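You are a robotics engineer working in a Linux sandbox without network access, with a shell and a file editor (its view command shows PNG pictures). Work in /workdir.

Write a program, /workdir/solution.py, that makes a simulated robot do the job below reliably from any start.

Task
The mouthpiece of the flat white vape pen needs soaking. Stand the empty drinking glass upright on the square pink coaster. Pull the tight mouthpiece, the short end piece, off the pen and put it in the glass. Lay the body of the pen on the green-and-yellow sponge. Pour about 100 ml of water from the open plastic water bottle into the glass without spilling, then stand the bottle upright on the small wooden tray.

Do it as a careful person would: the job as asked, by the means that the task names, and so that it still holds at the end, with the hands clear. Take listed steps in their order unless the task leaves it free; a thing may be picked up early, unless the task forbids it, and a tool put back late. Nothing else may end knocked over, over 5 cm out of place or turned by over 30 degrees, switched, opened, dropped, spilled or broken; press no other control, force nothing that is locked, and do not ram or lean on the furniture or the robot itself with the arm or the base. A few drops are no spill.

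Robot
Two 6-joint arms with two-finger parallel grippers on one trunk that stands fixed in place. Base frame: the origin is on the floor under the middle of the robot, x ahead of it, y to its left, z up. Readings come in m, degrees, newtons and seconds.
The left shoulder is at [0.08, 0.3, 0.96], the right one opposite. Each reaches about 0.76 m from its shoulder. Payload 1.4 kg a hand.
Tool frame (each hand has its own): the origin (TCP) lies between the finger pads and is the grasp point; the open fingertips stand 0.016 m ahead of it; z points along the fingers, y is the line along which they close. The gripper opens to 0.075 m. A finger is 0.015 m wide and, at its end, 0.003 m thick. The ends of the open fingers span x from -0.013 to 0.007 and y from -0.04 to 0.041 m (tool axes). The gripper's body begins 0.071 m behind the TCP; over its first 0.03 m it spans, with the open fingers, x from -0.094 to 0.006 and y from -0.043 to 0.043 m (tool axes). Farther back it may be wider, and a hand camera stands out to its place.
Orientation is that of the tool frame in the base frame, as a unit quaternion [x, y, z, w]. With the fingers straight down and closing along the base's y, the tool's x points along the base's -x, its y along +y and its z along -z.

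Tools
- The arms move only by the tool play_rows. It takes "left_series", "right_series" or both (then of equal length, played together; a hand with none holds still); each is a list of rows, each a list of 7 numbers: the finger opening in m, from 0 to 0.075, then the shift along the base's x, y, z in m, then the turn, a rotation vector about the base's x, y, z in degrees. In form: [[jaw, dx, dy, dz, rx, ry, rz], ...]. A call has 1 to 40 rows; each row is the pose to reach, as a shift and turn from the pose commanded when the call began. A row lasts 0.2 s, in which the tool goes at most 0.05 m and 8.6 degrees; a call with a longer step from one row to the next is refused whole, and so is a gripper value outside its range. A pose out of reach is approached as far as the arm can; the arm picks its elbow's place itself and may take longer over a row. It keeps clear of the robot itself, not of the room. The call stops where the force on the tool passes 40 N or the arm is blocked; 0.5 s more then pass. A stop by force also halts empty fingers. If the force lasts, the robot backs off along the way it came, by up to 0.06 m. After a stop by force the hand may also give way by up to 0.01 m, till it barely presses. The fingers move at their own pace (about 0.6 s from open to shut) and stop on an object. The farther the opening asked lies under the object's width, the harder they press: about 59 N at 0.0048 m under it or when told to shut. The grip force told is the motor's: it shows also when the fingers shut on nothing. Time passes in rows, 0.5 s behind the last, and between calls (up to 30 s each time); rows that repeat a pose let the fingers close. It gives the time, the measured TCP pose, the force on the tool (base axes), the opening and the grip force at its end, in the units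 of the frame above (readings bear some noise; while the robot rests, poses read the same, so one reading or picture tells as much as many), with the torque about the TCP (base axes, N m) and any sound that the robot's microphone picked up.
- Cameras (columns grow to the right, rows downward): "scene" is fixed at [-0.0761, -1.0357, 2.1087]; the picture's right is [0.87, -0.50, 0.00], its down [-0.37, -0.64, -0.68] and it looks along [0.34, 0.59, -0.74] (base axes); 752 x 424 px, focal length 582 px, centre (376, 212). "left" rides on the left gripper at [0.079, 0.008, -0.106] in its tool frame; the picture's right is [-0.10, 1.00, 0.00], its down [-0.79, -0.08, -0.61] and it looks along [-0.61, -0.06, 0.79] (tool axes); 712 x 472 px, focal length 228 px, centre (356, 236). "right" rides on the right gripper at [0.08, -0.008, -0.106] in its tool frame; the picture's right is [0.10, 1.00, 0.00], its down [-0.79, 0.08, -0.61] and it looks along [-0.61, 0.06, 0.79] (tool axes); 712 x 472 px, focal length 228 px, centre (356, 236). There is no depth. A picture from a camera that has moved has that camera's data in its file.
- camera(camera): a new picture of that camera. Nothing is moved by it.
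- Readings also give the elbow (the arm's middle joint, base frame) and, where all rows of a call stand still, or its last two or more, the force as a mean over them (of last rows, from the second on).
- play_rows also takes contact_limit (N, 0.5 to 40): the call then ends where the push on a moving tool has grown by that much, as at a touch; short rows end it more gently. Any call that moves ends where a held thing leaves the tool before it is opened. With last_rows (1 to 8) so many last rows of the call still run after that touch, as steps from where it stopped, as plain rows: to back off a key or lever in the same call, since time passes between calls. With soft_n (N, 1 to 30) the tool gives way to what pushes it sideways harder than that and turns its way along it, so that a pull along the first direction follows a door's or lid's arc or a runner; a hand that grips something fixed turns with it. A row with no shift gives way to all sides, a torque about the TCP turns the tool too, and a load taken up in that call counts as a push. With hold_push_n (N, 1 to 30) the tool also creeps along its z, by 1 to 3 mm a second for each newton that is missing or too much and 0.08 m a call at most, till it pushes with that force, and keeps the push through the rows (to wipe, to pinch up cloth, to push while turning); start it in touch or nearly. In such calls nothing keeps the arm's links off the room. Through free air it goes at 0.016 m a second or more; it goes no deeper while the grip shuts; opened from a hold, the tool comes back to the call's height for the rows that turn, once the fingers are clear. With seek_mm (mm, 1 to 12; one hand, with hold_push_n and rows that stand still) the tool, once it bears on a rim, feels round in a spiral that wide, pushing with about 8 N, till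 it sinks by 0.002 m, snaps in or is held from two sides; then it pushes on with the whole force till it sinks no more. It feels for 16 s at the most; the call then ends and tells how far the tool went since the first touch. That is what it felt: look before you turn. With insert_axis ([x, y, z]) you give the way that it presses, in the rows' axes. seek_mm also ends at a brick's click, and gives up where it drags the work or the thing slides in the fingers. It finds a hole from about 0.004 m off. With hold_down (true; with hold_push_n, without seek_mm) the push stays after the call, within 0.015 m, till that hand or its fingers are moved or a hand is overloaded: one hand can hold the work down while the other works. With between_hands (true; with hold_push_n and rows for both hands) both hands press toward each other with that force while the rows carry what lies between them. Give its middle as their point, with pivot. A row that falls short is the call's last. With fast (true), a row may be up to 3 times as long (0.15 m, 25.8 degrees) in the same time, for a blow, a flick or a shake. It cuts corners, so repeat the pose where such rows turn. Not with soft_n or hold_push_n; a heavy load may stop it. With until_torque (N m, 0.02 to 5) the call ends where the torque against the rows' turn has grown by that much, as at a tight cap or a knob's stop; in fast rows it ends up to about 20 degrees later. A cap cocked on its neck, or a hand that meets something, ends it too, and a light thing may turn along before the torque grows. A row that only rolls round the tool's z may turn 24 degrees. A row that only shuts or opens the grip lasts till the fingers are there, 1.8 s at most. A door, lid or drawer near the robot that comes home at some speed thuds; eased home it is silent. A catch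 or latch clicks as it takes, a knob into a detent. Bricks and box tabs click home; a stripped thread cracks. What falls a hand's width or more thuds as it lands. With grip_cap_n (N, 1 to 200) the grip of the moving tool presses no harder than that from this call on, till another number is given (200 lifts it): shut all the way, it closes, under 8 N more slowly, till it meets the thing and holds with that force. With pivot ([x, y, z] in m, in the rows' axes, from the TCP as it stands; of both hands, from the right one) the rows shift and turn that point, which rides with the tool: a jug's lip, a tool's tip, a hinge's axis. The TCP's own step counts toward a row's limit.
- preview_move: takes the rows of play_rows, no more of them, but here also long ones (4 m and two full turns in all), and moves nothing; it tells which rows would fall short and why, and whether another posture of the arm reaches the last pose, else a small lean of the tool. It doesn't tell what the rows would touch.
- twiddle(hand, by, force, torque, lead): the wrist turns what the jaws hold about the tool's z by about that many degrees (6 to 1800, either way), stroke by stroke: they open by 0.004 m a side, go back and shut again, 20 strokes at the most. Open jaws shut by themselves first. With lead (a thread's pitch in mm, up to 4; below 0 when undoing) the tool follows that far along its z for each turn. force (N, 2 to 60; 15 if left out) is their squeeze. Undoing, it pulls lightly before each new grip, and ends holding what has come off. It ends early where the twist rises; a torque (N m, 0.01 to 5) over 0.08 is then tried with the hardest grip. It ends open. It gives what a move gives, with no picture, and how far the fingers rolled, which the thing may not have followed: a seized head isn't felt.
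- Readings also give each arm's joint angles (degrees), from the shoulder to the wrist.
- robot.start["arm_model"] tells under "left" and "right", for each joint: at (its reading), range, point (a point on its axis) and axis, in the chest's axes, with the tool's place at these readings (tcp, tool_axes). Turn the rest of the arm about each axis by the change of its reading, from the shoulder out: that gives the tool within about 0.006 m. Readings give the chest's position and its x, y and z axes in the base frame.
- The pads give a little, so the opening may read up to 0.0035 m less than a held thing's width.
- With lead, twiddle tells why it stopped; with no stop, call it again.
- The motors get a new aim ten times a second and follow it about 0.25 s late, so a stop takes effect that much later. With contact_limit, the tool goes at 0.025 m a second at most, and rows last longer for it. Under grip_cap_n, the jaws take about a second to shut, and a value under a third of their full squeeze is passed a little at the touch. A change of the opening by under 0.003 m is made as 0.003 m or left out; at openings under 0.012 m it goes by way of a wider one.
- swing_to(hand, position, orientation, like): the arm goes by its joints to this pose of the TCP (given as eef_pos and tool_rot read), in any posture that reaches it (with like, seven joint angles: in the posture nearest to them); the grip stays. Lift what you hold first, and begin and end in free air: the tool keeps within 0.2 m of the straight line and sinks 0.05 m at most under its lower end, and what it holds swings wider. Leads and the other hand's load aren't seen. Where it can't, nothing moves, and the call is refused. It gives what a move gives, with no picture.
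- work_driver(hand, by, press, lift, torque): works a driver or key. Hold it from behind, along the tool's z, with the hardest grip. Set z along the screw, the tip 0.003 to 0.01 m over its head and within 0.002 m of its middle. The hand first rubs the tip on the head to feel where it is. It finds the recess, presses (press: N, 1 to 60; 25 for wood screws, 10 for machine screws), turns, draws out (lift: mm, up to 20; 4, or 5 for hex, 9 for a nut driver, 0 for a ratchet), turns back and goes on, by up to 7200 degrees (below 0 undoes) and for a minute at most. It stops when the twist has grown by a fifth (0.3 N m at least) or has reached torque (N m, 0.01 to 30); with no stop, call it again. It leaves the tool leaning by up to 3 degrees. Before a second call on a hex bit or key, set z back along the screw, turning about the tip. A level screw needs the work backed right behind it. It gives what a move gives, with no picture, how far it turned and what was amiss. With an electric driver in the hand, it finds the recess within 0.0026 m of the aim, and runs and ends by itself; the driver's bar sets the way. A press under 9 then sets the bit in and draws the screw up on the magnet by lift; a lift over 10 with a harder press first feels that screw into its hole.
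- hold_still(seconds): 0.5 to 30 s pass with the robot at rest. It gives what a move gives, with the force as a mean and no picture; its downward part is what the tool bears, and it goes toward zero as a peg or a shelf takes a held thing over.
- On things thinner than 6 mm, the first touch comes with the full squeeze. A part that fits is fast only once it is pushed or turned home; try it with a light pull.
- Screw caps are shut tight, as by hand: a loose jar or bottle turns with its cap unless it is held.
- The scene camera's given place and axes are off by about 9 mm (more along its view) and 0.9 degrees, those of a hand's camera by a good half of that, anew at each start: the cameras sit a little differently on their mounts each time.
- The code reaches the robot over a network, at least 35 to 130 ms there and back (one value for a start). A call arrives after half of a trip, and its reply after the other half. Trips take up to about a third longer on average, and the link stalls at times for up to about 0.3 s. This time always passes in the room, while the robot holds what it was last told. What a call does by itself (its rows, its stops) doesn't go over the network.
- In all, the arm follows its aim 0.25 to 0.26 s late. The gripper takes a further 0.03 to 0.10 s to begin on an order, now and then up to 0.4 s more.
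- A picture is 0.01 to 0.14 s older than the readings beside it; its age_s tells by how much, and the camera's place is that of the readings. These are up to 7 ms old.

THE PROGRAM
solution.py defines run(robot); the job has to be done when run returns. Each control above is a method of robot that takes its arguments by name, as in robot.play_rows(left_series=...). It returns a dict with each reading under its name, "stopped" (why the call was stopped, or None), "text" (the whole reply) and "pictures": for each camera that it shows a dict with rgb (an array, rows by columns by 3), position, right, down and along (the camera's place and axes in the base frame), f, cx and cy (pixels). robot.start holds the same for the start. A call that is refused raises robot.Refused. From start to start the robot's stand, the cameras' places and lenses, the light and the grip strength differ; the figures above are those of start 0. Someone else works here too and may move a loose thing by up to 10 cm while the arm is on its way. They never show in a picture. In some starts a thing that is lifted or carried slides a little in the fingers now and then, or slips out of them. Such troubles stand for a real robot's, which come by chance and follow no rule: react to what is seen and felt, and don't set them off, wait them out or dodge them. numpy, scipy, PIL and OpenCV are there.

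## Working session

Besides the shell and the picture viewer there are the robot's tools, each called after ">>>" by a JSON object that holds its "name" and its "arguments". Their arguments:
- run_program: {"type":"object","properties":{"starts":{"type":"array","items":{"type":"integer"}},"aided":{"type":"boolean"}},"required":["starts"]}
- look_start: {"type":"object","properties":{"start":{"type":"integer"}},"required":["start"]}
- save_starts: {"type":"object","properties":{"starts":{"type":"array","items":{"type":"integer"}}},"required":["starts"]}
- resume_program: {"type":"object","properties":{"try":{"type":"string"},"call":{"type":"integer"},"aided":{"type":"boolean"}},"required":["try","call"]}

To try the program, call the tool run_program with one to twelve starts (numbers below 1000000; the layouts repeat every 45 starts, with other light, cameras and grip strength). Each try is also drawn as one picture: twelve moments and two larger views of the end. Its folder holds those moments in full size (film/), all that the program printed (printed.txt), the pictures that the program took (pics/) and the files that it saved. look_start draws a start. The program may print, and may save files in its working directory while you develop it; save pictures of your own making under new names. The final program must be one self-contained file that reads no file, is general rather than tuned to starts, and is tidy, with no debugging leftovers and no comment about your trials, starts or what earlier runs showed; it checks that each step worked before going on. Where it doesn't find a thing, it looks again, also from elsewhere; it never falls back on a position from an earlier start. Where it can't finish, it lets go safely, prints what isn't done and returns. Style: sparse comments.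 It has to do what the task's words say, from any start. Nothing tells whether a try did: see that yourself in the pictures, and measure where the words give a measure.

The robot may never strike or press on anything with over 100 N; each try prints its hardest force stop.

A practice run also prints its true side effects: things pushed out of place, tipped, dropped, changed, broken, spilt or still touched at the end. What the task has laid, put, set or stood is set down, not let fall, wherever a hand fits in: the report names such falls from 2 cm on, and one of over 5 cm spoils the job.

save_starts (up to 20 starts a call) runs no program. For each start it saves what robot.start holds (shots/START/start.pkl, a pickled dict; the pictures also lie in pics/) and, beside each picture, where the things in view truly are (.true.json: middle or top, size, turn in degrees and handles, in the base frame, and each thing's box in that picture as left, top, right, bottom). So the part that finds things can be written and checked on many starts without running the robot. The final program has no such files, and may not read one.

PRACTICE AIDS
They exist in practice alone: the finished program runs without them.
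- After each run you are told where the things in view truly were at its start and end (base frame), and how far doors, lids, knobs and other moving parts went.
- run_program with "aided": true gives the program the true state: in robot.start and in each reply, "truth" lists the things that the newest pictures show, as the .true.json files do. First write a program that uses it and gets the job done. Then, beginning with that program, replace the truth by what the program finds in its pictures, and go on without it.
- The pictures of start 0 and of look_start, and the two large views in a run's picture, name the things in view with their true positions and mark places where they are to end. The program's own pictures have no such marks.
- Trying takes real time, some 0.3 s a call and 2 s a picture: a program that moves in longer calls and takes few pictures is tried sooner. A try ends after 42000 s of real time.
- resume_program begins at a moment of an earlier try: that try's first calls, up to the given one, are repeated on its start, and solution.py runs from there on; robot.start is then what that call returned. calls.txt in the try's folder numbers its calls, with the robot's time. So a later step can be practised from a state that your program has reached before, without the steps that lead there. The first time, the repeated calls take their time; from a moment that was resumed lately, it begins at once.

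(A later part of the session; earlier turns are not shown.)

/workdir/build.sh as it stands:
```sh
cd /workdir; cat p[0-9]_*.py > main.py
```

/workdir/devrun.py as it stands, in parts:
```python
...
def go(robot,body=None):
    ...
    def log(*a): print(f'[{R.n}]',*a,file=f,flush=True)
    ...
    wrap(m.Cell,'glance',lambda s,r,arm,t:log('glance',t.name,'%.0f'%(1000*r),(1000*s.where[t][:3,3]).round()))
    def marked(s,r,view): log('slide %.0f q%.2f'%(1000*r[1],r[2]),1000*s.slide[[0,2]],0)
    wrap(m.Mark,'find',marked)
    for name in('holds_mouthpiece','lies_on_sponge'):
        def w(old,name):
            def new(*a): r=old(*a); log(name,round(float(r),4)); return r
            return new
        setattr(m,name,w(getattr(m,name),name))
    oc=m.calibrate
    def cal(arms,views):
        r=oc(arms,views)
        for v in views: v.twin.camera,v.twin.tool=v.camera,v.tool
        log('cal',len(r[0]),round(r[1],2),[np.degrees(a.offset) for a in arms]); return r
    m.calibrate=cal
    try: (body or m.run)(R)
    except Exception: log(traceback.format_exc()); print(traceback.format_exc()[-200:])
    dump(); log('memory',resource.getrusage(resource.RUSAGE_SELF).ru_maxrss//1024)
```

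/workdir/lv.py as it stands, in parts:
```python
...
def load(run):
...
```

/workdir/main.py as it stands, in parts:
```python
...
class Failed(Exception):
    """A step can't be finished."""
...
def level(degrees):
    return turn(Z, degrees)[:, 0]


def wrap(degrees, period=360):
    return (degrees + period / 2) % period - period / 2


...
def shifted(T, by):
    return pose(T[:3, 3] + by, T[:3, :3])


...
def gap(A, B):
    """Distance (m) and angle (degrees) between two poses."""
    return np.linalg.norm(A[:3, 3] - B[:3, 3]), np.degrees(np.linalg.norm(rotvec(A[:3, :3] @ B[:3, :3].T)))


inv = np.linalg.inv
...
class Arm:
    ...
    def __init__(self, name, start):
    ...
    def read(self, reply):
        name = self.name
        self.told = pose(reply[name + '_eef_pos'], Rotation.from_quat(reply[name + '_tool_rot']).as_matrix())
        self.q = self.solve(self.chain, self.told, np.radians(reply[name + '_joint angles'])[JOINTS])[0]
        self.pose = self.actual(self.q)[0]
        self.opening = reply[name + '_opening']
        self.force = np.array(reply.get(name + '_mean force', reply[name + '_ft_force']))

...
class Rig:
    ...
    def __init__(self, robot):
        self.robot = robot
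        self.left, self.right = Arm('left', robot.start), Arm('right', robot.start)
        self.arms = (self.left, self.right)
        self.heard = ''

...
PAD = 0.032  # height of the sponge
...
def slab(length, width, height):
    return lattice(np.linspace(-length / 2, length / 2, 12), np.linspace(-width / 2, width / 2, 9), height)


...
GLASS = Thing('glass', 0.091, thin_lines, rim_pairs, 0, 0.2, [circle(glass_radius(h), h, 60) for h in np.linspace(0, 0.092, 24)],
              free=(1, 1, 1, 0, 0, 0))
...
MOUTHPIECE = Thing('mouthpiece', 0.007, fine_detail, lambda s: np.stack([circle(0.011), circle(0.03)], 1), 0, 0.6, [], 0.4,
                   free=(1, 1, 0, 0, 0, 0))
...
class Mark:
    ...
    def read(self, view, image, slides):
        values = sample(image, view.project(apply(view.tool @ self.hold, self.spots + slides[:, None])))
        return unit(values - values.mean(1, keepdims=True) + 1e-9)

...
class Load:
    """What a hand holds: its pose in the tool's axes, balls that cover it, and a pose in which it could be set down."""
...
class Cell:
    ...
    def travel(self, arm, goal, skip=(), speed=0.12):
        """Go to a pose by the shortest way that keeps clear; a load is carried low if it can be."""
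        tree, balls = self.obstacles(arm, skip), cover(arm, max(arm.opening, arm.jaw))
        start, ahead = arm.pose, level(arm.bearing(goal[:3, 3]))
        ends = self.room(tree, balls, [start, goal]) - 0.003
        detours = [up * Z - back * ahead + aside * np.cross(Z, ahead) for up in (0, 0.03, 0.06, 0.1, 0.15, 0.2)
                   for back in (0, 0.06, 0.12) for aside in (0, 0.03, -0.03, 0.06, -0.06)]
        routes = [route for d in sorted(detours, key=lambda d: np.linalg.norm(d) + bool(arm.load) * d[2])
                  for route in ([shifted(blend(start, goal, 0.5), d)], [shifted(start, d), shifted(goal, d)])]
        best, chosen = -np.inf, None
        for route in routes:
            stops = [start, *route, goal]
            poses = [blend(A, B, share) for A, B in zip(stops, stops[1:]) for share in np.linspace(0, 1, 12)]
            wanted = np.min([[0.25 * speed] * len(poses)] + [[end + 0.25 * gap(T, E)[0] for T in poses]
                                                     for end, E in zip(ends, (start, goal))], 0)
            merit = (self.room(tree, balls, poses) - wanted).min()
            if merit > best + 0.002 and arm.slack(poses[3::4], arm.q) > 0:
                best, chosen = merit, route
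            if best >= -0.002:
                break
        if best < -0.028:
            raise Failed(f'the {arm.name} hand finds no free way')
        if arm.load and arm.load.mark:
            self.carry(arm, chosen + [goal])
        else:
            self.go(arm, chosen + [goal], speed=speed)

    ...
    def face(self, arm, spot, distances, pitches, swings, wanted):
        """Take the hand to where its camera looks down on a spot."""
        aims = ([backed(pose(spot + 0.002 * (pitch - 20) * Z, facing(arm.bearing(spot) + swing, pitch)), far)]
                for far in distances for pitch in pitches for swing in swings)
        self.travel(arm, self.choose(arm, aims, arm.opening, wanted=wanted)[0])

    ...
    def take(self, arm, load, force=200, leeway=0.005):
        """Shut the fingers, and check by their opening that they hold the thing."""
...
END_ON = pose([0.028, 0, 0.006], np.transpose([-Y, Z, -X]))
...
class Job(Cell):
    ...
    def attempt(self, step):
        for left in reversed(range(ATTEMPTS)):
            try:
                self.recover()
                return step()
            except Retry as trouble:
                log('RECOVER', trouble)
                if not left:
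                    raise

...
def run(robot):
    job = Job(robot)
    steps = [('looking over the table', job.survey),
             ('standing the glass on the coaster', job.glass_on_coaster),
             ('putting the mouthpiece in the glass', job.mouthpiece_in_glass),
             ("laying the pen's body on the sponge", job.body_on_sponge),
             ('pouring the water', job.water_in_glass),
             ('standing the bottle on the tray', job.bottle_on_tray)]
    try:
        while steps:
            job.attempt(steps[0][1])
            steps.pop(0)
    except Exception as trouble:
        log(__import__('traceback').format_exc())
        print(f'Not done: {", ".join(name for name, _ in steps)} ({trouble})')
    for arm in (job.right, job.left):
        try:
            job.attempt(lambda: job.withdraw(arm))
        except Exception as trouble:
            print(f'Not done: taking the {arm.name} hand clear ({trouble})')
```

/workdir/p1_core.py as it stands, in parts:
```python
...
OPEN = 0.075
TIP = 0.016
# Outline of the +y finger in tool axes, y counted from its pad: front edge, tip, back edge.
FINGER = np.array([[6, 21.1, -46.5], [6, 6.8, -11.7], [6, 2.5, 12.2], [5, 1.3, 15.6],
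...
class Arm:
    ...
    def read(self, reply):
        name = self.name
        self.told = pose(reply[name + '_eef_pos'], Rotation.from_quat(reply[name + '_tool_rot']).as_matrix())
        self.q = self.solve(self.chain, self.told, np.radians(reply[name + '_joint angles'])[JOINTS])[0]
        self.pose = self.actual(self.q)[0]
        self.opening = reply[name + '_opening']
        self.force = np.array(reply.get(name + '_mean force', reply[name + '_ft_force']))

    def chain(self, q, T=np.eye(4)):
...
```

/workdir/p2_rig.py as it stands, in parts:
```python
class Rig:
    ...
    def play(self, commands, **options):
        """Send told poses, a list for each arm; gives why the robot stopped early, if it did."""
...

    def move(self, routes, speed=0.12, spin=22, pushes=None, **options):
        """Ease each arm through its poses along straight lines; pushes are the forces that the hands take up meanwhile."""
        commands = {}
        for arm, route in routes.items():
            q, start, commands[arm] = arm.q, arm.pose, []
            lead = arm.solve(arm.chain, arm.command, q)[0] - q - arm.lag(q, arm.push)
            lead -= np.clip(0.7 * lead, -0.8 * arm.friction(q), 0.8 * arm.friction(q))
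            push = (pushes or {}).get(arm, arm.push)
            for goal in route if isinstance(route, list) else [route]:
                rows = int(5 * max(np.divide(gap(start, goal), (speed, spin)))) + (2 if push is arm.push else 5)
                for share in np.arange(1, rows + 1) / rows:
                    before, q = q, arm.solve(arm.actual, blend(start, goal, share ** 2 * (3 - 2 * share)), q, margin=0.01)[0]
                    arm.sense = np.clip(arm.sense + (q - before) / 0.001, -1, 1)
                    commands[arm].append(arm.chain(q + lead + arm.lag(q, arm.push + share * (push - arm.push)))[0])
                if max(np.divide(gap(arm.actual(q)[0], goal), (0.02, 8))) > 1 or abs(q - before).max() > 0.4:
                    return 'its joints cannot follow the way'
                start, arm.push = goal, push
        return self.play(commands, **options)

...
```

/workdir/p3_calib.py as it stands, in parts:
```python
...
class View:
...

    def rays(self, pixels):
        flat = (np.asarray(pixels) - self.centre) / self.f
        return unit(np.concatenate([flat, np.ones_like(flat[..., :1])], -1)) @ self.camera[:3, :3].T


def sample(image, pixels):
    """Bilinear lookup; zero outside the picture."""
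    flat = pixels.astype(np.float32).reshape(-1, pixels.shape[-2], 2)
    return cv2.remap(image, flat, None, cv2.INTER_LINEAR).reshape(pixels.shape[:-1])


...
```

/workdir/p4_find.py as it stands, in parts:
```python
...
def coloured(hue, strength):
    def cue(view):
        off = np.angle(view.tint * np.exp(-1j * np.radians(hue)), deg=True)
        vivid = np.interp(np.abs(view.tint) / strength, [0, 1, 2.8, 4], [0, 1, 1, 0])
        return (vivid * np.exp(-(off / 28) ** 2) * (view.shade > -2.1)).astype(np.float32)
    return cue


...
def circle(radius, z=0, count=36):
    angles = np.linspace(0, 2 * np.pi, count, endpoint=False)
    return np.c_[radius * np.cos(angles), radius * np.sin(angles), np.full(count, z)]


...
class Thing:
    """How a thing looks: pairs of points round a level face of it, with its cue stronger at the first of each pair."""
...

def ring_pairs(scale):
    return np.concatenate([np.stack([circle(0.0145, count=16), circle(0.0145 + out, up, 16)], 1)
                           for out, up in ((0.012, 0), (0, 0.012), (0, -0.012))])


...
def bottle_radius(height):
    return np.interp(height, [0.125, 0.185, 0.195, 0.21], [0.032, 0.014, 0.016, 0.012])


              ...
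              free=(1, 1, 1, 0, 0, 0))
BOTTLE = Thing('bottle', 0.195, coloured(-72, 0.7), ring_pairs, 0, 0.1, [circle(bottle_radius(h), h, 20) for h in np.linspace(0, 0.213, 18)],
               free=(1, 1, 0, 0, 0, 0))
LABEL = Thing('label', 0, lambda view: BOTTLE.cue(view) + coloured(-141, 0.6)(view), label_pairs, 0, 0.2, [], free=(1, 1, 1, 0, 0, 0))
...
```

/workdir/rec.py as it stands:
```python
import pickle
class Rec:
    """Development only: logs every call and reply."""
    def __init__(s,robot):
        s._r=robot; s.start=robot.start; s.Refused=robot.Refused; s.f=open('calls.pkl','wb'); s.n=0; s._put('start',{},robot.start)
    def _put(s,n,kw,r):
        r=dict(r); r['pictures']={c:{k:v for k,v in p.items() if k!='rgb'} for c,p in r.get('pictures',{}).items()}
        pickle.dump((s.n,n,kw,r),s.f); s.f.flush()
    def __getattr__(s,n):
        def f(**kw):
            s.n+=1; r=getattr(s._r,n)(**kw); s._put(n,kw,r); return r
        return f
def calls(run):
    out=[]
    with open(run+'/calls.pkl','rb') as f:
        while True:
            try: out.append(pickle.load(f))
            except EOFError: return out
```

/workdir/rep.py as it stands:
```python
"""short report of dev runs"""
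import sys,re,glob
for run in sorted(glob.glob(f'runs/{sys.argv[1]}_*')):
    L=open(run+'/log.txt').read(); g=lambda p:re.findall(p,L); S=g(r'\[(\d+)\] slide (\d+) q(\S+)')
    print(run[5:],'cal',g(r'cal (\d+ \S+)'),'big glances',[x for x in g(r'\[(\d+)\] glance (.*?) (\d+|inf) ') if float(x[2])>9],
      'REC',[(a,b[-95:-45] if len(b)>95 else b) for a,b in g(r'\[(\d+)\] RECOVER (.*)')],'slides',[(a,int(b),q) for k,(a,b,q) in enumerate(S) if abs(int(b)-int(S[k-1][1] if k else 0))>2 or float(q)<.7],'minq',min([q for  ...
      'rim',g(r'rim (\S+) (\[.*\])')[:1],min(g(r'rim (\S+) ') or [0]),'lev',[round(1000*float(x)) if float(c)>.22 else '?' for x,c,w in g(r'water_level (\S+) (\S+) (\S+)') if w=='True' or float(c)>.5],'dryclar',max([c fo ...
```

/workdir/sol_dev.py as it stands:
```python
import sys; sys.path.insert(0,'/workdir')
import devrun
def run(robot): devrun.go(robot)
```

```bash
cd /workdir; python - <<'E'
import re
s=open('p6_job.py').read()
s=re.sub(r"^ *log\(.*\)\n","",s,flags=re.M)
s=s.replace("except Retry as trouble:\n                if not left","except Retry:\n                if not left")
s=s.replace("""            steps.pop(0)
    except""","""            steps.pop(0)
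        print(f'Done; the water stands {1000 * job.water:.0f} mm over the foot of the glass')
    except""")
open('p6_job.py','w').write(s)
d=open('devrun.py').read()
d=d.replace("    oc=m.calibrate\n","""    def fail_init(s,*a): Exception.__init__(s,*a); log('RECOVER' if isinstance(s,m.Retry) else 'FAILED',*a)
    m.Failed.__init__=fail_init
    ow,oi=m.water_level,m.is_wet; W={}
    def wl(*a): W['l']=ow(*a); return W['l']
    def iw(*a): r=oi(*a); log('water_level',round(W['l'][0],4),round(W['l'][1],2),r); return r
    m.water_level,m.is_wet=wl,iw
    wrap(m.Job,'gauge',lambda s,r,t:log('tilt',round(t,1)))
    wrap(m.Job,'pull_mouthpiece',lambda s,r:log('pull',0))
    oc=m.calibrate
""")
open('devrun.py','w').write(d)
E
sh build.sh; grep -n "log(" main.py; python -m pyflakes main.py 2>&1 | head; python - <<'E'
import ast,re,collections
src=open('/workdir/main.py').read(); t=ast.parse(src)
names=[n.name for n in ast.walk(t) if isinstance(n,(ast.FunctionDef,ast.ClassDef))]+[x.id for n in t.body if isinstance(n,ast.Assign) for g in n.targets for x in ast.walk(g) if isinstance(x,ast.Name)]
print([n for n in names if len(re.findall(r'\b'+n+r'\b',src))<2])
st={n.attr for n in ast.walk(t) if isinstance(n,ast.Attribute) and isinstance(n.ctx,ast.Store)}; ld={n.attr for n in ast.walk(t) if isinstance(n,ast.Attribute) and isinstance(n.ctx,ast.Load)}
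print(st-ld)
for f in ast.walk(t):
    if isinstance(f,ast.FunctionDef):
        S={n.id for n in ast.walk(f) if isinstance(n,ast.Name) and isinstance(n.ctx,ast.Store)}|{a.arg for a in f.args.args}
        L={n.id for n in ast.walk(f) if isinstance(n,ast.Name) and isinstance(n.ctx,ast.Load)}
        if S-L-{'_','self'}: print(f.name,S-L-{'_','self'})
print(max(map(len,src.splitlines())),len(src.splitlines()),[i+1 for i,l in enumerate(src.splitlines()) if len(l)>135])
for m in('rays','along','ndimage','sparse','cKDTree','TIP'): print(m,len(re.findall(r'\b'+m+r'\b',src)))
E
```

```text
281:        logs = np.log(smooth / np.median(smooth[bright >= np.percentile(bright, 70)], 0))
python3.13: No module named pyflakes
['run', 'TIP']
{'force'}
ring_pairs {'scale'}
search {'score'}
seen {'place', 'view'}
141 1467 [659, 785, 1058]
rays 3
along 8
ndimage 4
sparse 4
cKDTree 2
TIP 1
```

```bash
cd /workdir; python - <<'E'
def sub(f,*pairs):
    s=open(f).read()
    for a,b in pairs:
        assert a in s,(f,a)
        s=s.replace(a,b)
    open(f,'w').write(s)
sub('p1_core.py',("TIP = 0.016\n",""),("        self.force = np.array(reply.get(name + '_mean force', reply[name + '_ft_force']))\n",""))
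sub('p2_rig.py',("pushes=None, **options):","pushes=None):"),("return self.play(commands, **options)","return self.play(commands)"))
s=open('p3_calib.py').read(); a=s.index("\n    def rays("); b=s.index("\n\ndef sample(")
open('p3_calib.py','w').write(s[:a]+s[b:])
sub('p4_find.py',("def ring_pairs(scale):","def ring_pairs(_):"),
("""BOTTLE = Thing('bottle', 0.195, coloured(-72, 0.7), ring_pairs, 0, 0.1, [circle(bottle_radius(h), h, 20) for h in np.linspace(0, 0.213, 18)],
               free=(1, 1, 0, 0, 0, 0))""","""BOTTLE = Thing('bottle', 0.195, coloured(-72, 0.7), ring_pairs, 0, 0.1,
               [circle(bottle_radius(h), h, 20) for h in np.linspace(0, 0.213, 18)], free=(1, 1, 0, 0, 0, 0))"""))
sub('devrun.py',("    Q=[]\n","    Q=[]\n    wrap(m.Arm,'read',lambda s,r,reply:setattr(s,'force',np.array(reply[s.name+'_ft_force'])))\n"))
E
sh build.sh; awk 'length>132{print FILENAME": "FNR": "$0}' p[0-9]_*.py
```

```text
p4_find.py: 197: SPONGE = Thing('sponge', 0.029, coloured(213, 0.3), lambda s: rectangle(-0.045, 0.045, 0.06, 0.006), 180, 0.3, slab(0.09, 0.06, PAD))
p4_find.py: 203: LABEL = Thing('label', 0, lambda view: BOTTLE.cue(view) + coloured(-141, 0.6)(view), label_pairs, 0, 0.2, [], free=(1, 1, 1, 0, 0, 0))
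p4_find.py: 278:     return np.median(np.hypot(*(sample(cv2.GaussianBlur(part, (0, 0), 1.2), pixels) for part in (change.real, change.imag)))) > 0.028
p5_cell.py: 20:     edges = [[(2, 1, 13, 4), (1, 3, -12, 5), (-4, 11, -46, 11)], [(-5, 1, 13, 4), (-24, 3, -13, 5), (-55, 8, -41, 9), (-85, 10, -54, 11)]]
p5_cell.py: 293:         places = [here] * load.slipped + [shifted(load.refuge, far * level(angle)) for far in (0, 0.03, 0.06) for angle in range(0, 360, 45)]
p6_job.py: 182:         self.take(right, Load(MOUTHPIECE, inv(END_ON), np.array([(0.006, y, 0.006, 0.008) for y in (-0.005, 0.005)]), 0.012, refuge))
p6_job.py: 240:                 self.face(self.right, self.where[GLASS][:3, 3] + 0.05 * Z, (0.12, 0.16, 0.2), (30, 40, 20), (swing, swing / 2), 0.04)
```

```bash
cd /workdir; python - <<'E'
def sub(f,*pairs):
    s=open(f).read()
    for a,b in pairs:
        assert a in s,(f,a)
        s=s.replace(a,b)
    open(f,'w').write(s)
sub('p4_find.py',("180, 0.3, slab(0.09, 0.06, PAD))","180, 0.3,\n               slab(0.09, 0.06, PAD))"),
("label_pairs, 0, 0.2, [], free=","label_pairs, 0, 0.2, [],\n              free="),
("    return np.median(np.hypot(*(sample(cv2.GaussianBlur(part, (0, 0), 1.2), pixels) for part in (change.real, change.imag)))) > 0.028",
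 "    red, blue = (sample(cv2.GaussianBlur(part, (0, 0), 1.2), pixels) for part in (change.real, change.imag))\n    return np.median(np.hypot(red, blue)) > 0.028"))
sub('p5_cell.py',("(-4, 11, -46, 11)], [(-5","(-4, 11, -46, 11)],\n             [(-5"),
("        places = [here] * load.slipped + [shifted(load.refuge, far * level(angle)) for far in (0, 0.03, 0.06) for angle in range(0, 360, 45)]",
 "        places = [here] * load.slipped + [shifted(load.refuge, far * level(angle))\n                                          for far in (0, 0.03, 0.06) for angle in range(0, 360, 45)]"),
("""            wanted = np.min([[0.25 * speed] * len(poses)] + [[end + 0.25 * gap(T, E)[0] for T in poses]
                                                     for end, E in zip(ends, (start, goal))], 0)
""","""            near_ends = [[end + 0.25 * gap(T, E)[0] for T in poses] for end, E in zip(ends, (start, goal))]
            wanted = np.minimum(np.min(near_ends, 0), 0.25 * speed)
"""))
sub('p6_job.py',("        self.take(right, Load(MOUTHPIECE, inv(END_ON), np.array([(0.006, y, 0.006, 0.008) for y in (-0.005, 0.005)]), 0.012, refuge))",
"        balls = np.array([(0.006, y, 0.006, 0.008) for y in (-0.005, 0.005)])\n        self.take(right, Load(MOUTHPIECE, inv(END_ON), balls, 0.012, refuge))"),
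("                self.face(self.right, self.where[GLASS][:3, 3] + 0.05 * Z, (0.12, 0.16, 0.2), (30, 40, 20), (swing, swing / 2), 0.04)",
"                middle = self.where[GLASS][:3, 3] + 0.05 * Z\n                self.face(self.right, middle, (0.12, 0.16, 0.2), (30, 40, 20), (swing, swing / 2), 0.04)"))
E
sh build.sh; python -c "import main"; cp sol_dev.py solution.py
```

```text
(no output)
```

>>> {"name": "run_program", "arguments": {"starts": [38,39,40,41,42,43]}}

```text
start 38: the program ran to its end; ended at 288 s after 243 calls; force stops 0; side effects: none; picture: runs/031_start38/film.png
truly, at the start (base frame, m): drinking glass middle [0.48, -0.22, 0.796], turned -90.0 degrees; coaster middle [0.61, -0.1, 0.752], turned -90.0 degrees; vape pen middle [0.459, 0.282, 0.756], turned 68.0 degrees; vape mouthpiece middle [0.509, 0.262, 0.756], turned 68.0 degrees; sponge middle [0.45, -0.09, 0.766]; water bottle middle [0.62, -0.26, 0.856], turned -90.0 degrees; wooden tray middle [0.48, -0.35, 0.756], turned 0.0 degrees; end of the coiled cable middle [0.396, 0.368, 0.756], turned -79.0 degrees; studio headphones middle [0.482, 0.095, 0.792], turned -66.0 degrees; headphone cable middle [0.393, 0.3, 0.655]; B5 piano key middle [0.655, 0.306, 0.792], turned to -0.0 degrees (shut 0.0, open 3.0); A5 piano key middle [0.656, 0.331, 0.792], turned to -0.0 degrees (shut 0.0, open 3.0); G5 piano key middle [0.657, 0.357, 0.792], turned to -0.0 degrees (shut 0.0, open 3.0); C6 piano key middle [0.664, 0.285, 0.792], turned to -0.0 degrees (shut 0.0, open 3.0); F5 piano key middle [0.657, 0.382, 0.792], turned to -0.0 degrees (shut 0.0, open 3.0); chequered mouse pad middle [0.534, 0.522, 0.751], turned -91.0 degrees
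truly, at the end (base frame, m): drinking glass middle [0.608, -0.098, 0.8], turned -82.0 degrees; coaster middle [0.61, -0.1, 0.752], turned -90.0 degrees; vape pen middle [0.447, -0.092, 0.788], turned -15.0 degrees; sponge middle [0.449, -0.09, 0.766]; water bottle middle [0.481, -0.35, 0.86], turned -105.0 degrees; wooden tray middle [0.48, -0.35, 0.756], turned 0.0 degrees; end of the coiled cable middle [0.396, 0.368, 0.756], turned -79.0 degrees; studio headphones middle [0.482, 0.095, 0.792], turned -66.0 degrees; headphone cable middle [0.393, 0.3, 0.655]; B5 piano key middle [0.655, 0.306, 0.792], turned to -0.0 degrees (shut 0.0, open 3.0); A5 piano key middle [0.656, 0.331, 0.792], turned to -0.0 degrees (shut 0.0, open 3.0); C6 piano key middle [0.664, 0.285, 0.792], turned to -0.0 degrees (shut 0.0, open 3.0); G5 piano key middle [0.657, 0.357, 0.792], turned to -0.0 degrees (shut 0.0, open 3.0); F5 piano key middle [0.657, 0.382, 0.792], turned to -0.0 degrees (shut 0.0, open 3.0); E5 piano key middle [0.659, 0.401, 0.792], turned to -0.0 degrees (shut 0.0, open 3.0); chequered mouse pad middle [0.534, 0.522, 0.751], turned -91.0 degrees
truly, parts that move: B5 piano key turns from 0 (shut) to 3 (open) degrees: -0 at the start, -0 to -0 on the way, -0 at the end; A5 piano key turns from 0 (shut) to 3 (open) degrees: -0 at the start, -0 to -0 on the way, -0 at the end; G5 piano key turns from 0 (shut) to 3 (open) degrees: -0 at the start, -0 to -0 on the way, -0 at the end; C6 piano key turns from 0 (shut) to 3 (open) degrees: -0 at the start, -0 to -0 on the way, -0 at the end; F5 piano key turns from 0 (shut) to 3 (open) degrees: -0 at the start, -0 to -0 on the way, -0 at the end; E5 piano key turns from 0 (shut) to 3 (open) degrees: -0 at the start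, -0 to -0 on the way, -0 at the end; D5 piano key turns from 0 (shut) to 3 (open) degrees: -0 at the start, -0 to -0 on the way, -0 at the end; C5 piano key turns from 0 (shut) to 3 (open) degrees: -0 at the start, -0 to -0 on the way, -0 at the end
Done; the water stands 42 mm over the foot of the glass

start 39: the program ran to its end; ended at 279 s after 247 calls; force stops 0; side effects: none; picture: runs/031_start39/film.png
truly, at the start (base frame, m): drinking glass middle [0.48, -0.22, 0.796], turned -90.0 degrees; coaster middle [0.61, -0.1, 0.752], turned -90.0 degrees; vape pen middle [0.459, 0.282, 0.756], turned 68.0 degrees; vape mouthpiece middle [0.509, 0.262, 0.756], turned 68.0 degrees; sponge middle [0.45, -0.09, 0.766]; water bottle middle [0.62, -0.26, 0.856], turned -90.0 degrees; wooden tray middle [0.48, -0.35, 0.756], turned 0.0 degrees; end of the coiled cable middle [0.396, 0.368, 0.756], turned -79.0 degrees; studio headphones middle [0.482, 0.095, 0.792], turned -66.0 degrees; headphone cable middle [0.393, 0.3, 0.655]; B5 piano key middle [0.655, 0.306, 0.792], turned to -0.0 degrees (shut 0.0, open 3.0); A5 piano key middle [0.656, 0.331, 0.792], turned to -0.0 degrees (shut 0.0, open 3.0); G5 piano key middle [0.657, 0.357, 0.792], turned to -0.0 degrees (shut 0.0, open 3.0); C6 piano key middle [0.664, 0.285, 0.792], turned to -0.0 degrees (shut 0.0, open 3.0); F5 piano key middle [0.657, 0.382, 0.792], turned to -0.0 degrees (shut 0.0, open 3.0); chequered mouse pad middle [0.534, 0.522, 0.751], turned -91.0 degrees
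truly, at the end (base frame, m): drinking glass middle [0.609, -0.102, 0.8], turned -88.0 degrees; coaster middle [0.61, -0.1, 0.752], turned -90.0 degrees; vape pen middle [0.448, -0.091, 0.788], turned -15.0 degrees; sponge middle [0.45, -0.09, 0.766]; water bottle middle [0.479, -0.35, 0.86], turned -101.0 degrees; wooden tray middle [0.48, -0.35, 0.756], turned 0.0 degrees; studio headphones middle [0.482, 0.095, 0.792], turned -66.0 degrees; headphone cable middle [0.393, 0.3, 0.655]; B5 piano key middle [0.655, 0.306, 0.792], turned to -0.0 degrees (shut 0.0, open 3.0); A5 piano key middle [0.656, 0.331, 0.792], turned to -0.0 degrees (shut 0.0, open 3.0); C6 piano key middle [0.664, 0.285, 0.792], turned to -0.0 degrees (shut 0.0, open 3.0); G5 piano key middle [0.657, 0.357, 0.792], turned to -0.0 degrees (shut 0.0, open 3.0); F5 piano key middle [0.657, 0.382, 0.792], turned to -0.0 degrees (shut 0.0, open 3.0); E5 piano key middle [0.659, 0.401, 0.792], turned to -0.0 degrees (shut 0.0, open 3.0); chequered mouse pad middle [0.534, 0.522, 0.751], turned -91.0 degrees; A sharp 5 piano key middle [0.692, 0.316, 0.798], turned to -0.0 degrees (shut 0.0, open 3.0)
truly, parts that move: B5 piano key turns from 0 (shut) to 3 (open) degrees: -0 at the start, -0 to -0 on the way, -0 at the end; A5 piano key turns from 0 (shut) to 3 (open) degrees: -0 at the start, -0 to -0 on the way, -0 at the end; G5 piano key turns from 0 (shut) to 3 (open) degrees: -0 at the start, -0 to -0 on the way, -0 at the end; C6 piano key turns from 0 (shut) to 3 (open) degrees: -0 at the start, -0 to -0 on the way, -0 at the end; F5 piano key turns from 0 (shut) to 3 (open) degrees: -0 at the start, -0 to -0 on the way, -0 at the end; E5 piano key turns from 0 (shut) to 3 (open) degrees: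 -0 at the start, -0 to -0 on the way, -0 at the end; D5 piano key turns from 0 (shut) to 3 (open) degrees: -0 at the start, -0 to -0 on the way, -0 at the end; C5 piano key turns from 0 (shut) to 3 (open) degrees: -0 at the start, -0 to -0 on the way, -0 at the end
Done; the water stands 41 mm over the foot of the glass

start 40: the program ran to its end; ended at 277 s after 244 calls; force stops 0; side effects: none; picture: runs/031_start40/film.png
truly, at the start (base frame, m): drinking glass middle [0.48, -0.22, 0.796], turned -90.0 degrees; coaster middle [0.61, -0.1, 0.752], turned -90.0 degrees; vape pen middle [0.459, 0.282, 0.756], turned 68.0 degrees; vape mouthpiece middle [0.509, 0.262, 0.756], turned 68.0 degrees; sponge middle [0.45, -0.09, 0.766]; water bottle middle [0.62, -0.26, 0.856], turned -90.0 degrees; wooden tray middle [0.48, -0.35, 0.756], turned 0.0 degrees; end of the coiled cable middle [0.396, 0.368, 0.756], turned -79.0 degrees; studio headphones middle [0.482, 0.095, 0.792], turned -66.0 degrees; headphone cable middle [0.393, 0.3, 0.655]; B5 piano key middle [0.655, 0.306, 0.792], turned to -0.0 degrees (shut 0.0, open 3.0); A5 piano key middle [0.656, 0.331, 0.792], turned to -0.0 degrees (shut 0.0, open 3.0); G5 piano key middle [0.657, 0.357, 0.792], turned to -0.0 degrees (shut 0.0, open 3.0); C6 piano key middle [0.664, 0.285, 0.792], turned to -0.0 degrees (shut 0.0, open 3.0); F5 piano key middle [0.657, 0.382, 0.792], turned to -0.0 degrees (shut 0.0, open 3.0); chequered mouse pad middle [0.534, 0.522, 0.751], turned -91.0 degrees
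truly, at the end (base frame, m): drinking glass middle [0.609, -0.101, 0.8], turned -83.0 degrees; coaster middle [0.61, -0.1, 0.752], turned -90.0 degrees; vape pen middle [0.447, -0.09, 0.788], turned -15.0 degrees; sponge middle [0.45, -0.09, 0.766]; water bottle middle [0.477, -0.349, 0.86], turned -101.0 degrees; wooden tray middle [0.48, -0.35, 0.756], turned 0.0 degrees; studio headphones middle [0.482, 0.095, 0.792], turned -66.0 degrees; headphone cable middle [0.393, 0.3, 0.655]; B5 piano key middle [0.655, 0.306, 0.792], turned to -0.0 degrees (shut 0.0, open 3.0); A5 piano key middle [0.656, 0.331, 0.792], turned to -0.0 degrees (shut 0.0, open 3.0); C6 piano key middle [0.664, 0.285, 0.792], turned to -0.0 degrees (shut 0.0, open 3.0); G5 piano key middle [0.657, 0.357, 0.792], turned to -0.0 degrees (shut 0.0, open 3.0); F5 piano key middle [0.657, 0.382, 0.792], turned to -0.0 degrees (shut 0.0, open 3.0); E5 piano key middle [0.659, 0.401, 0.792], turned to -0.0 degrees (shut 0.0, open 3.0); chequered mouse pad middle [0.534, 0.522, 0.751], turned -91.0 degrees; A sharp 5 piano key middle [0.692, 0.316, 0.798], turned to -0.0 degrees (shut 0.0, open 3.0)
truly, parts that move: B5 piano key turns from 0 (shut) to 3 (open) degrees: -0 at the start, -0 to -0 on the way, -0 at the end; A5 piano key turns from 0 (shut) to 3 (open) degrees: -0 at the start, -0 to -0 on the way, -0 at the end; G5 piano key turns from 0 (shut) to 3 (open) degrees: -0 at the start, -0 to -0 on the way, -0 at the end; C6 piano key turns from 0 (shut) to 3 (open) degrees: -0 at the start, -0 to -0 on the way, -0 at the end; F5 piano key turns from 0 (shut) to 3 (open) degrees: -0 at the start, -0 to -0 on the way, -0 at the end; E5 piano key turns from 0 (shut) to 3 (open) degrees: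 -0 at the start, -0 to -0 on the way, -0 at the end; D5 piano key turns from 0 (shut) to 3 (open) degrees: -0 at the start, -0 to -0 on the way, -0 at the end; C5 piano key turns from 0 (shut) to 3 (open) degrees: -0 at the start, -0 to -0 on the way, -0 at the end
Done; the water stands 43 mm over the foot of the glass

start 41: the program ran to its end; ended at 271 s after 247 calls; force stops 0; side effects: none; picture: runs/031_start41/film.png
truly, at the start (base frame, m): drinking glass middle [0.48, -0.22, 0.796], turned -90.0 degrees; coaster middle [0.61, -0.1, 0.752], turned -90.0 degrees; vape pen middle [0.459, 0.282, 0.756], turned 68.0 degrees; vape mouthpiece middle [0.509, 0.262, 0.756], turned 68.0 degrees; sponge middle [0.45, -0.09, 0.766]; water bottle middle [0.62, -0.26, 0.856], turned -90.0 degrees; wooden tray middle [0.48, -0.35, 0.756], turned 0.0 degrees; end of the coiled cable middle [0.396, 0.368, 0.756], turned -79.0 degrees; studio headphones middle [0.482, 0.095, 0.792], turned -66.0 degrees; headphone cable middle [0.393, 0.3, 0.655]; B5 piano key middle [0.655, 0.306, 0.792], turned to -0.0 degrees (shut 0.0, open 3.0); A5 piano key middle [0.656, 0.331, 0.792], turned to -0.0 degrees (shut 0.0, open 3.0); G5 piano key middle [0.657, 0.357, 0.792], turned to -0.0 degrees (shut 0.0, open 3.0); C6 piano key middle [0.664, 0.285, 0.792], turned to -0.0 degrees (shut 0.0, open 3.0); F5 piano key middle [0.657, 0.382, 0.792], turned to -0.0 degrees (shut 0.0, open 3.0); chequered mouse pad middle [0.534, 0.522, 0.751], turned -91.0 degrees
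truly, at the end (base frame, m): drinking glass middle [0.611, -0.099, 0.8], turned -81.0 degrees; coaster middle [0.61, -0.1, 0.752], turned -90.0 degrees; vape pen middle [0.444, -0.079, 0.788], turned -15.0 degrees; sponge middle [0.45, -0.09, 0.766]; water bottle middle [0.489, -0.351, 0.86], turned -108.0 degrees; wooden tray middle [0.48, -0.35, 0.756], turned 0.0 degrees; studio headphones middle [0.482, 0.095, 0.792], turned -66.0 degrees; headphone cable middle [0.393, 0.3, 0.655]; B5 piano key middle [0.655, 0.306, 0.792], turned to -0.0 degrees (shut 0.0, open 3.0); A5 piano key middle [0.656, 0.331, 0.792], turned to -0.0 degrees (shut 0.0, open 3.0); C6 piano key middle [0.664, 0.285, 0.792], turned to -0.0 degrees (shut 0.0, open 3.0); G5 piano key middle [0.657, 0.357, 0.792], turned to -0.0 degrees (shut 0.0, open 3.0); F5 piano key middle [0.657, 0.382, 0.792], turned to -0.0 degrees (shut 0.0, open 3.0); E5 piano key middle [0.659, 0.401, 0.792], turned to -0.0 degrees (shut 0.0, open 3.0); chequered mouse pad middle [0.534, 0.522, 0.751], turned -91.0 degrees; computer mouse middle [0.504, 0.563, 0.763], turned -89.0 degrees
truly, parts that move: B5 piano key turns from 0 (shut) to 3 (open) degrees: -0 at the start, -0 to -0 on the way, -0 at the end; A5 piano key turns from 0 (shut) to 3 (open) degrees: -0 at the start, -0 to -0 on the way, -0 at the end; G5 piano key turns from 0 (shut) to 3 (open) degrees: -0 at the start, -0 to -0 on the way, -0 at the end; C6 piano key turns from 0 (shut) to 3 (open) degrees: -0 at the start, -0 to -0 on the way, -0 at the end; F5 piano key turns from 0 (shut) to 3 (open) degrees: -0 at the start, -0 to -0 on the way, -0 at the end; D5 piano key turns from 0 (shut) to 3 (open) degrees: -0 at the start, -0 to -0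 on the way, -0 at the end; E5 piano key turns from 0 (shut) to 3 (open) degrees: -0 at the start, -0 to -0 on the way, -0 at the end; C5 piano key turns from 0 (shut) to 3 (open) degrees: -0 at the start, -0 to -0 on the way, -0 at the end
Done; the water stands 42 mm over the foot of the glass

start 42: the program ran to its end; ended at 261 s after 241 calls; force stops 0; side effects: none; picture: runs/031_start42/film.png
truly, at the start (base frame, m): drinking glass middle [0.48, -0.22, 0.796], turned -90.0 degrees; coaster middle [0.61, -0.1, 0.752], turned -90.0 degrees; vape pen middle [0.459, 0.282, 0.756], turned 68.0 degrees; vape mouthpiece middle [0.509, 0.262, 0.756], turned 68.0 degrees; sponge middle [0.45, -0.09, 0.766]; water bottle middle [0.62, -0.26, 0.856], turned -90.0 degrees; wooden tray middle [0.48, -0.35, 0.756], turned 0.0 degrees; end of the coiled cable middle [0.396, 0.368, 0.756], turned -79.0 degrees; studio headphones middle [0.482, 0.095, 0.792], turned -66.0 degrees; headphone cable middle [0.393, 0.3, 0.655]; B5 piano key middle [0.655, 0.306, 0.792], turned to -0.0 degrees (shut 0.0, open 3.0); A5 piano key middle [0.656, 0.331, 0.792], turned to -0.0 degrees (shut 0.0, open 3.0); G5 piano key middle [0.657, 0.357, 0.792], turned to -0.0 degrees (shut 0.0, open 3.0); C6 piano key middle [0.664, 0.285, 0.792], turned to -0.0 degrees (shut 0.0, open 3.0); F5 piano key middle [0.657, 0.382, 0.792], turned to -0.0 degrees (shut 0.0, open 3.0); chequered mouse pad middle [0.534, 0.522, 0.751], turned -91.0 degrees
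truly, at the end (base frame, m): drinking glass middle [0.614, -0.098, 0.8], turned -84.0 degrees; coaster middle [0.61, -0.1, 0.752], turned -90.0 degrees; vape pen middle [0.447, -0.093, 0.788], turned -15.0 degrees; sponge middle [0.45, -0.09, 0.766]; water bottle middle [0.481, -0.353, 0.86], turned -103.0 degrees; wooden tray middle [0.48, -0.35, 0.756], turned 0.0 degrees; studio headphones middle [0.482, 0.095, 0.792], turned -66.0 degrees; headphone cable middle [0.393, 0.3, 0.655]; B5 piano key middle [0.655, 0.306, 0.792], turned to -0.0 degrees (shut 0.0, open 3.0); A5 piano key middle [0.656, 0.331, 0.792], turned to -0.0 degrees (shut 0.0, open 3.0); C6 piano key middle [0.664, 0.285, 0.792], turned to -0.0 degrees (shut 0.0, open 3.0); G5 piano key middle [0.657, 0.357, 0.792], turned to -0.0 degrees (shut 0.0, open 3.0); F5 piano key middle [0.657, 0.382, 0.792], turned to -0.0 degrees (shut 0.0, open 3.0); E5 piano key middle [0.659, 0.401, 0.792], turned to -0.0 degrees (shut 0.0, open 3.0); chequered mouse pad middle [0.534, 0.522, 0.751], turned -91.0 degrees; A sharp 5 piano key middle [0.692, 0.316, 0.798], turned to -0.0 degrees (shut 0.0, open 3.0)
truly, parts that move: B5 piano key turns from 0 (shut) to 3 (open) degrees: -0 at the start, -0 to -0 on the way, -0 at the end; A5 piano key turns from 0 (shut) to 3 (open) degrees: -0 at the start, -0 to -0 on the way, -0 at the end; G5 piano key turns from 0 (shut) to 3 (open) degrees: -0 at the start, -0 to -0 on the way, -0 at the end; C6 piano key turns from 0 (shut) to 3 (open) degrees: -0 at the start, -0 to -0 on the way, -0 at the end; F5 piano key turns from 0 (shut) to 3 (open) degrees: -0 at the start, -0 to -0 on the way, -0 at the end; E5 piano key turns from 0 (shut) to 3 (open) degrees: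 -0 at the start, -0 to -0 on the way, -0 at the end; D5 piano key turns from 0 (shut) to 3 (open) degrees: -0 at the start, -0 to -0 on the way, -0 at the end; menu mouse button slides from 0 (shut) to 1 (open) mm: -0 at the start, -0 to -0 on the way, -0 at the end
Done; the water stands 42 mm over the foot of the glass

start 43: the program ran to its end; ended at 284 s after 249 calls; force stops 0; side effects: none; picture: runs/031_start43/film.png
truly, at the start (base frame, m): drinking glass middle [0.48, -0.22, 0.796], turned -90.0 degrees; coaster middle [0.61, -0.1, 0.752], turned -90.0 degrees; vape pen middle [0.459, 0.282, 0.756], turned 68.0 degrees; vape mouthpiece middle [0.509, 0.262, 0.756], turned 68.0 degrees; sponge middle [0.45, -0.09, 0.766]; water bottle middle [0.62, -0.26, 0.856], turned -90.0 degrees; wooden tray middle [0.48, -0.35, 0.756], turned 0.0 degrees; end of the coiled cable middle [0.396, 0.368, 0.756], turned -79.0 degrees; studio headphones middle [0.482, 0.095, 0.792], turned -66.0 degrees; headphone cable middle [0.393, 0.3, 0.655]; B5 piano key middle [0.655, 0.306, 0.792], turned to -0.0 degrees (shut 0.0, open 3.0); A5 piano key middle [0.656, 0.331, 0.792], turned to -0.0 degrees (shut 0.0, open 3.0); G5 piano key middle [0.657, 0.357, 0.792], turned to -0.0 degrees (shut 0.0, open 3.0); C6 piano key middle [0.664, 0.285, 0.792], turned to -0.0 degrees (shut 0.0, open 3.0); F5 piano key middle [0.657, 0.382, 0.792], turned to -0.0 degrees (shut 0.0, open 3.0); chequered mouse pad middle [0.534, 0.522, 0.751], turned -91.0 degrees
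truly, at the end (base frame, m): drinking glass middle [0.609, -0.096, 0.8], turned -82.0 degrees; coaster middle [0.61, -0.1, 0.752], turned -90.0 degrees; vape pen middle [0.446, -0.088, 0.788], turned -14.0 degrees; sponge middle [0.45, -0.09, 0.766]; water bottle middle [0.481, -0.351, 0.86], turned -100.0 degrees; wooden tray middle [0.48, -0.35, 0.756], turned 0.0 degrees; end of the coiled cable middle [0.396, 0.368, 0.756], turned -79.0 degrees; studio headphones middle [0.482, 0.095, 0.792], turned -66.0 degrees; headphone cable middle [0.393, 0.3, 0.655]; B5 piano key middle [0.655, 0.306, 0.792], turned to -0.0 degrees (shut 0.0, open 3.0); A5 piano key middle [0.656, 0.331, 0.792], turned to -0.0 degrees (shut 0.0, open 3.0); C6 piano key middle [0.664, 0.285, 0.792], turned to -0.0 degrees (shut 0.0, open 3.0); G5 piano key middle [0.657, 0.357, 0.792], turned to -0.0 degrees (shut 0.0, open 3.0); F5 piano key middle [0.657, 0.382, 0.792], turned to -0.0 degrees (shut 0.0, open 3.0); E5 piano key middle [0.659, 0.401, 0.792], turned to -0.0 degrees (shut 0.0, open 3.0); chequered mouse pad middle [0.534, 0.522, 0.751], turned -91.0 degrees
truly, parts that move: B5 piano key turns from 0 (shut) to 3 (open) degrees: -0 at the start, -0 to -0 on the way, -0 at the end; A5 piano key turns from 0 (shut) to 3 (open) degrees: -0 at the start, -0 to -0 on the way, -0 at the end; G5 piano key turns from 0 (shut) to 3 (open) degrees: -0 at the start, -0 to -0 on the way, -0 at the end; C6 piano key turns from 0 (shut) to 3 (open) degrees: -0 at the start, -0 to -0 on the way, -0 at the end; F5 piano key turns from 0 (shut) to 3 (open) degrees: -0 at the start, -0 to -0 on the way, -0 at the end; E5 piano key turns from 0 (shut) to 3 (open) degrees: -0 at the start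, -0 to -0 on the way, -0 at the end; D5 piano key turns from 0 (shut) to 3 (open) degrees: -0 at the start, -0 to -0 on the way, -0 at the end; C5 piano key turns from 0 (shut) to 3 (open) degrees: -0 at the start, -0 to -0 on the way, -0 at the end
Done; the water stands 43 mm over the foot of the glass
```

```bash
cd /workdir; python rep.py 031 | sed 's/ rim .*lev / lev /; s/pull .*white/white/; s/Done.*//' | cut -c1-330; cp main.py old/main_031.py; cp main.py solution.py
```

```text
031_start38 cal ['298 0.28'] big glances [] REC [] slides [] minq 0.89 white ['0.2562'] sponge ['0.0001'] lev ['?', 18, 24, 26, 27, 26, 30, 32, 36, 38, 38, 39, 40, 42] dryclar 0.13 tilt ['72.6'] 
031_start39 cal ['394 0.27'] big glances [] REC [] slides [] minq 0.88 white ['0.108'] sponge ['0.0'] lev ['?', 20, 22, 22, 26, 28, 32, 30, 34, 36, 37, 39, 42, 41] dryclar 0.05 tilt ['72.0'] 
031_start40 cal ['335 0.26'] big glances [] REC [] slides [] minq 0.90 white ['0.1605'] sponge ['0.0'] lev ['?', '?', 23, 26, 29, 28, 34, 34, 37, 38, 38, 40, 43] dryclar 0.09 tilt ['72.7'] 
031_start41 cal ['319 0.28'] big glances [] REC [] slides [('41', 4, '0.88'), ('127', 0, '0.99'), ('138', 5, '0.82'), ('140', 8, '0.80'), ('177', 14, '0.84')] minq 0.77 white ['0.1759'] sponge ['0.0004'] lev ['?', 22, 25, 24, 30, 28, 31, 35, 38, 42, 42] dryclar 0.16 tilt ['78.3'] 
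031_start42 cal ['360 0.28'] big glances [] REC [] slides [] minq 0.86 white ['0.1914'] sponge ['0.0'] lev ['?', '?', 24, 26, 30, 30, 32, 36, 40, 42] dryclar 0.06 tilt ['76.3'] 
031_start43 cal ['340 0.28'] big glances [] REC [] slides [] minq 0.85 white ['0.3426'] sponge ['0.0003'] lev ['?', 22, 24, 28, 28, 30, 32, 36, 37, 37, 38, 43, 43] dryclar 0.13 tilt ['75.6'] 
```

View /workdir/runs/031_start41/film.png

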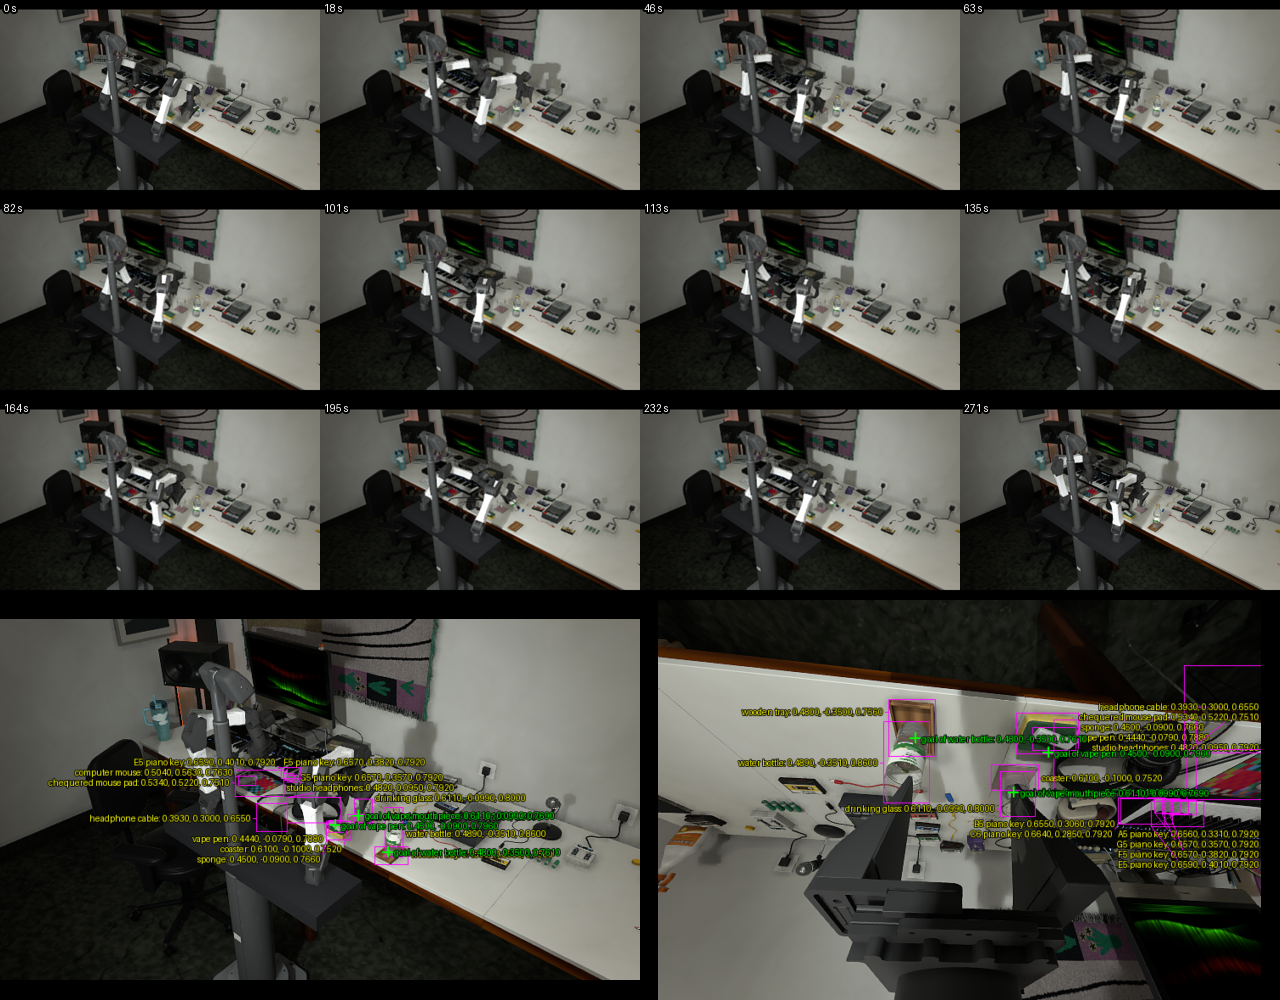

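```bash
cd /workdir; python - <<'E'
import glob,json,collections
G=collections.defaultdict(list)
for s in range(60):
    fs=glob.glob(f'shots/{s}/**/*.true.json',recursive=True)
    p=None
    for f in fs:
        d=json.load(open(f)); items=d if isinstance(d,list) else d.get('things',d)
        for t in (items if isinstance(items,list) else [dict(name=k,**v) for k,v in items.items()]):
            if 'sponge' in t.get('name',''): p=tuple(round(x,2) for x in t['middle'][:2])
    G[p].append(s)
for k,v in G.items(): print(k,v)
E
cmp main.py solution.py && head -c 600 solution.py
```

```text
"""Soak the vape pen's mouthpiece: glass on the coaster, mouthpiece in the glass, pen on the sponge, pour, bottle on the tray."""
import itertools

import cv2
import numpy as np
from scipy import ndimage, sparse
from scipy.spatial import cKDTree
from scipy.spatial.transform import Rotation

X, Y, Z = np.eye(3)
OPEN = 0.075
# Outline of the +y finger in tool axes, y counted from its pad: front edge, tip, back edge.
FINGER = np.array([[6, 21.1, -46.5], [6, 6.8, -11.7], [6, 2.5, 12.2], [5, 1.3, 15.6],
                   [3, 0.5, 16.4], [-7, 0.5, 16.2], [-28.7, 0.5, -11]]) / 1000
JOINTS = [0, 1, 3Traceback (most recent call last):
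  File "<stdin>", line 9, in <module>
KeyError: 'middle'
```

```bash
cd /workdir; python - <<'E'
import glob,json,collections
G=collections.defaultdict(list)
for s in range(60):
    p=None
    for f in glob.glob(f'shots/{s}/**/*.true.json',recursive=True):
        d=json.load(open(f)); items=d if isinstance(d,list) else d.get('things',d)
        for t in (items if isinstance(items,list) else [dict(name=k,**v) for k,v in items.items()]):
            if t.get('name','')=='sponge':
                k=[k for k in t if k not in('name',) and isinstance(t[k],list) and len(t[k])==3][0]; p=tuple(round(x,2) for x in t[k][:2])
    G[p].append(s)
for k,v in G.items(): print(k,v)
E
```

```text
(0.5, -0.14) [0, 4, 8, 12, 16, 20, 24, 45, 49, 53, 57]
(0.5, -0.09) [1, 5, 9, 13, 17, 21, 25, 28, 31, 46, 50, 54, 58]
(0.45, -0.04) [2, 6, 10, 14, 18, 22, 26, 29, 32, 34, 47, 51, 55, 59]
(0.45, -0.09) [3, 7, 15, 19, 23, 27, 30, 33, 35, 36, 38, 39, 40, 41, 42, 43, 44, 48, 52]
(0.4, -0.14) [11, 37, 56]
```

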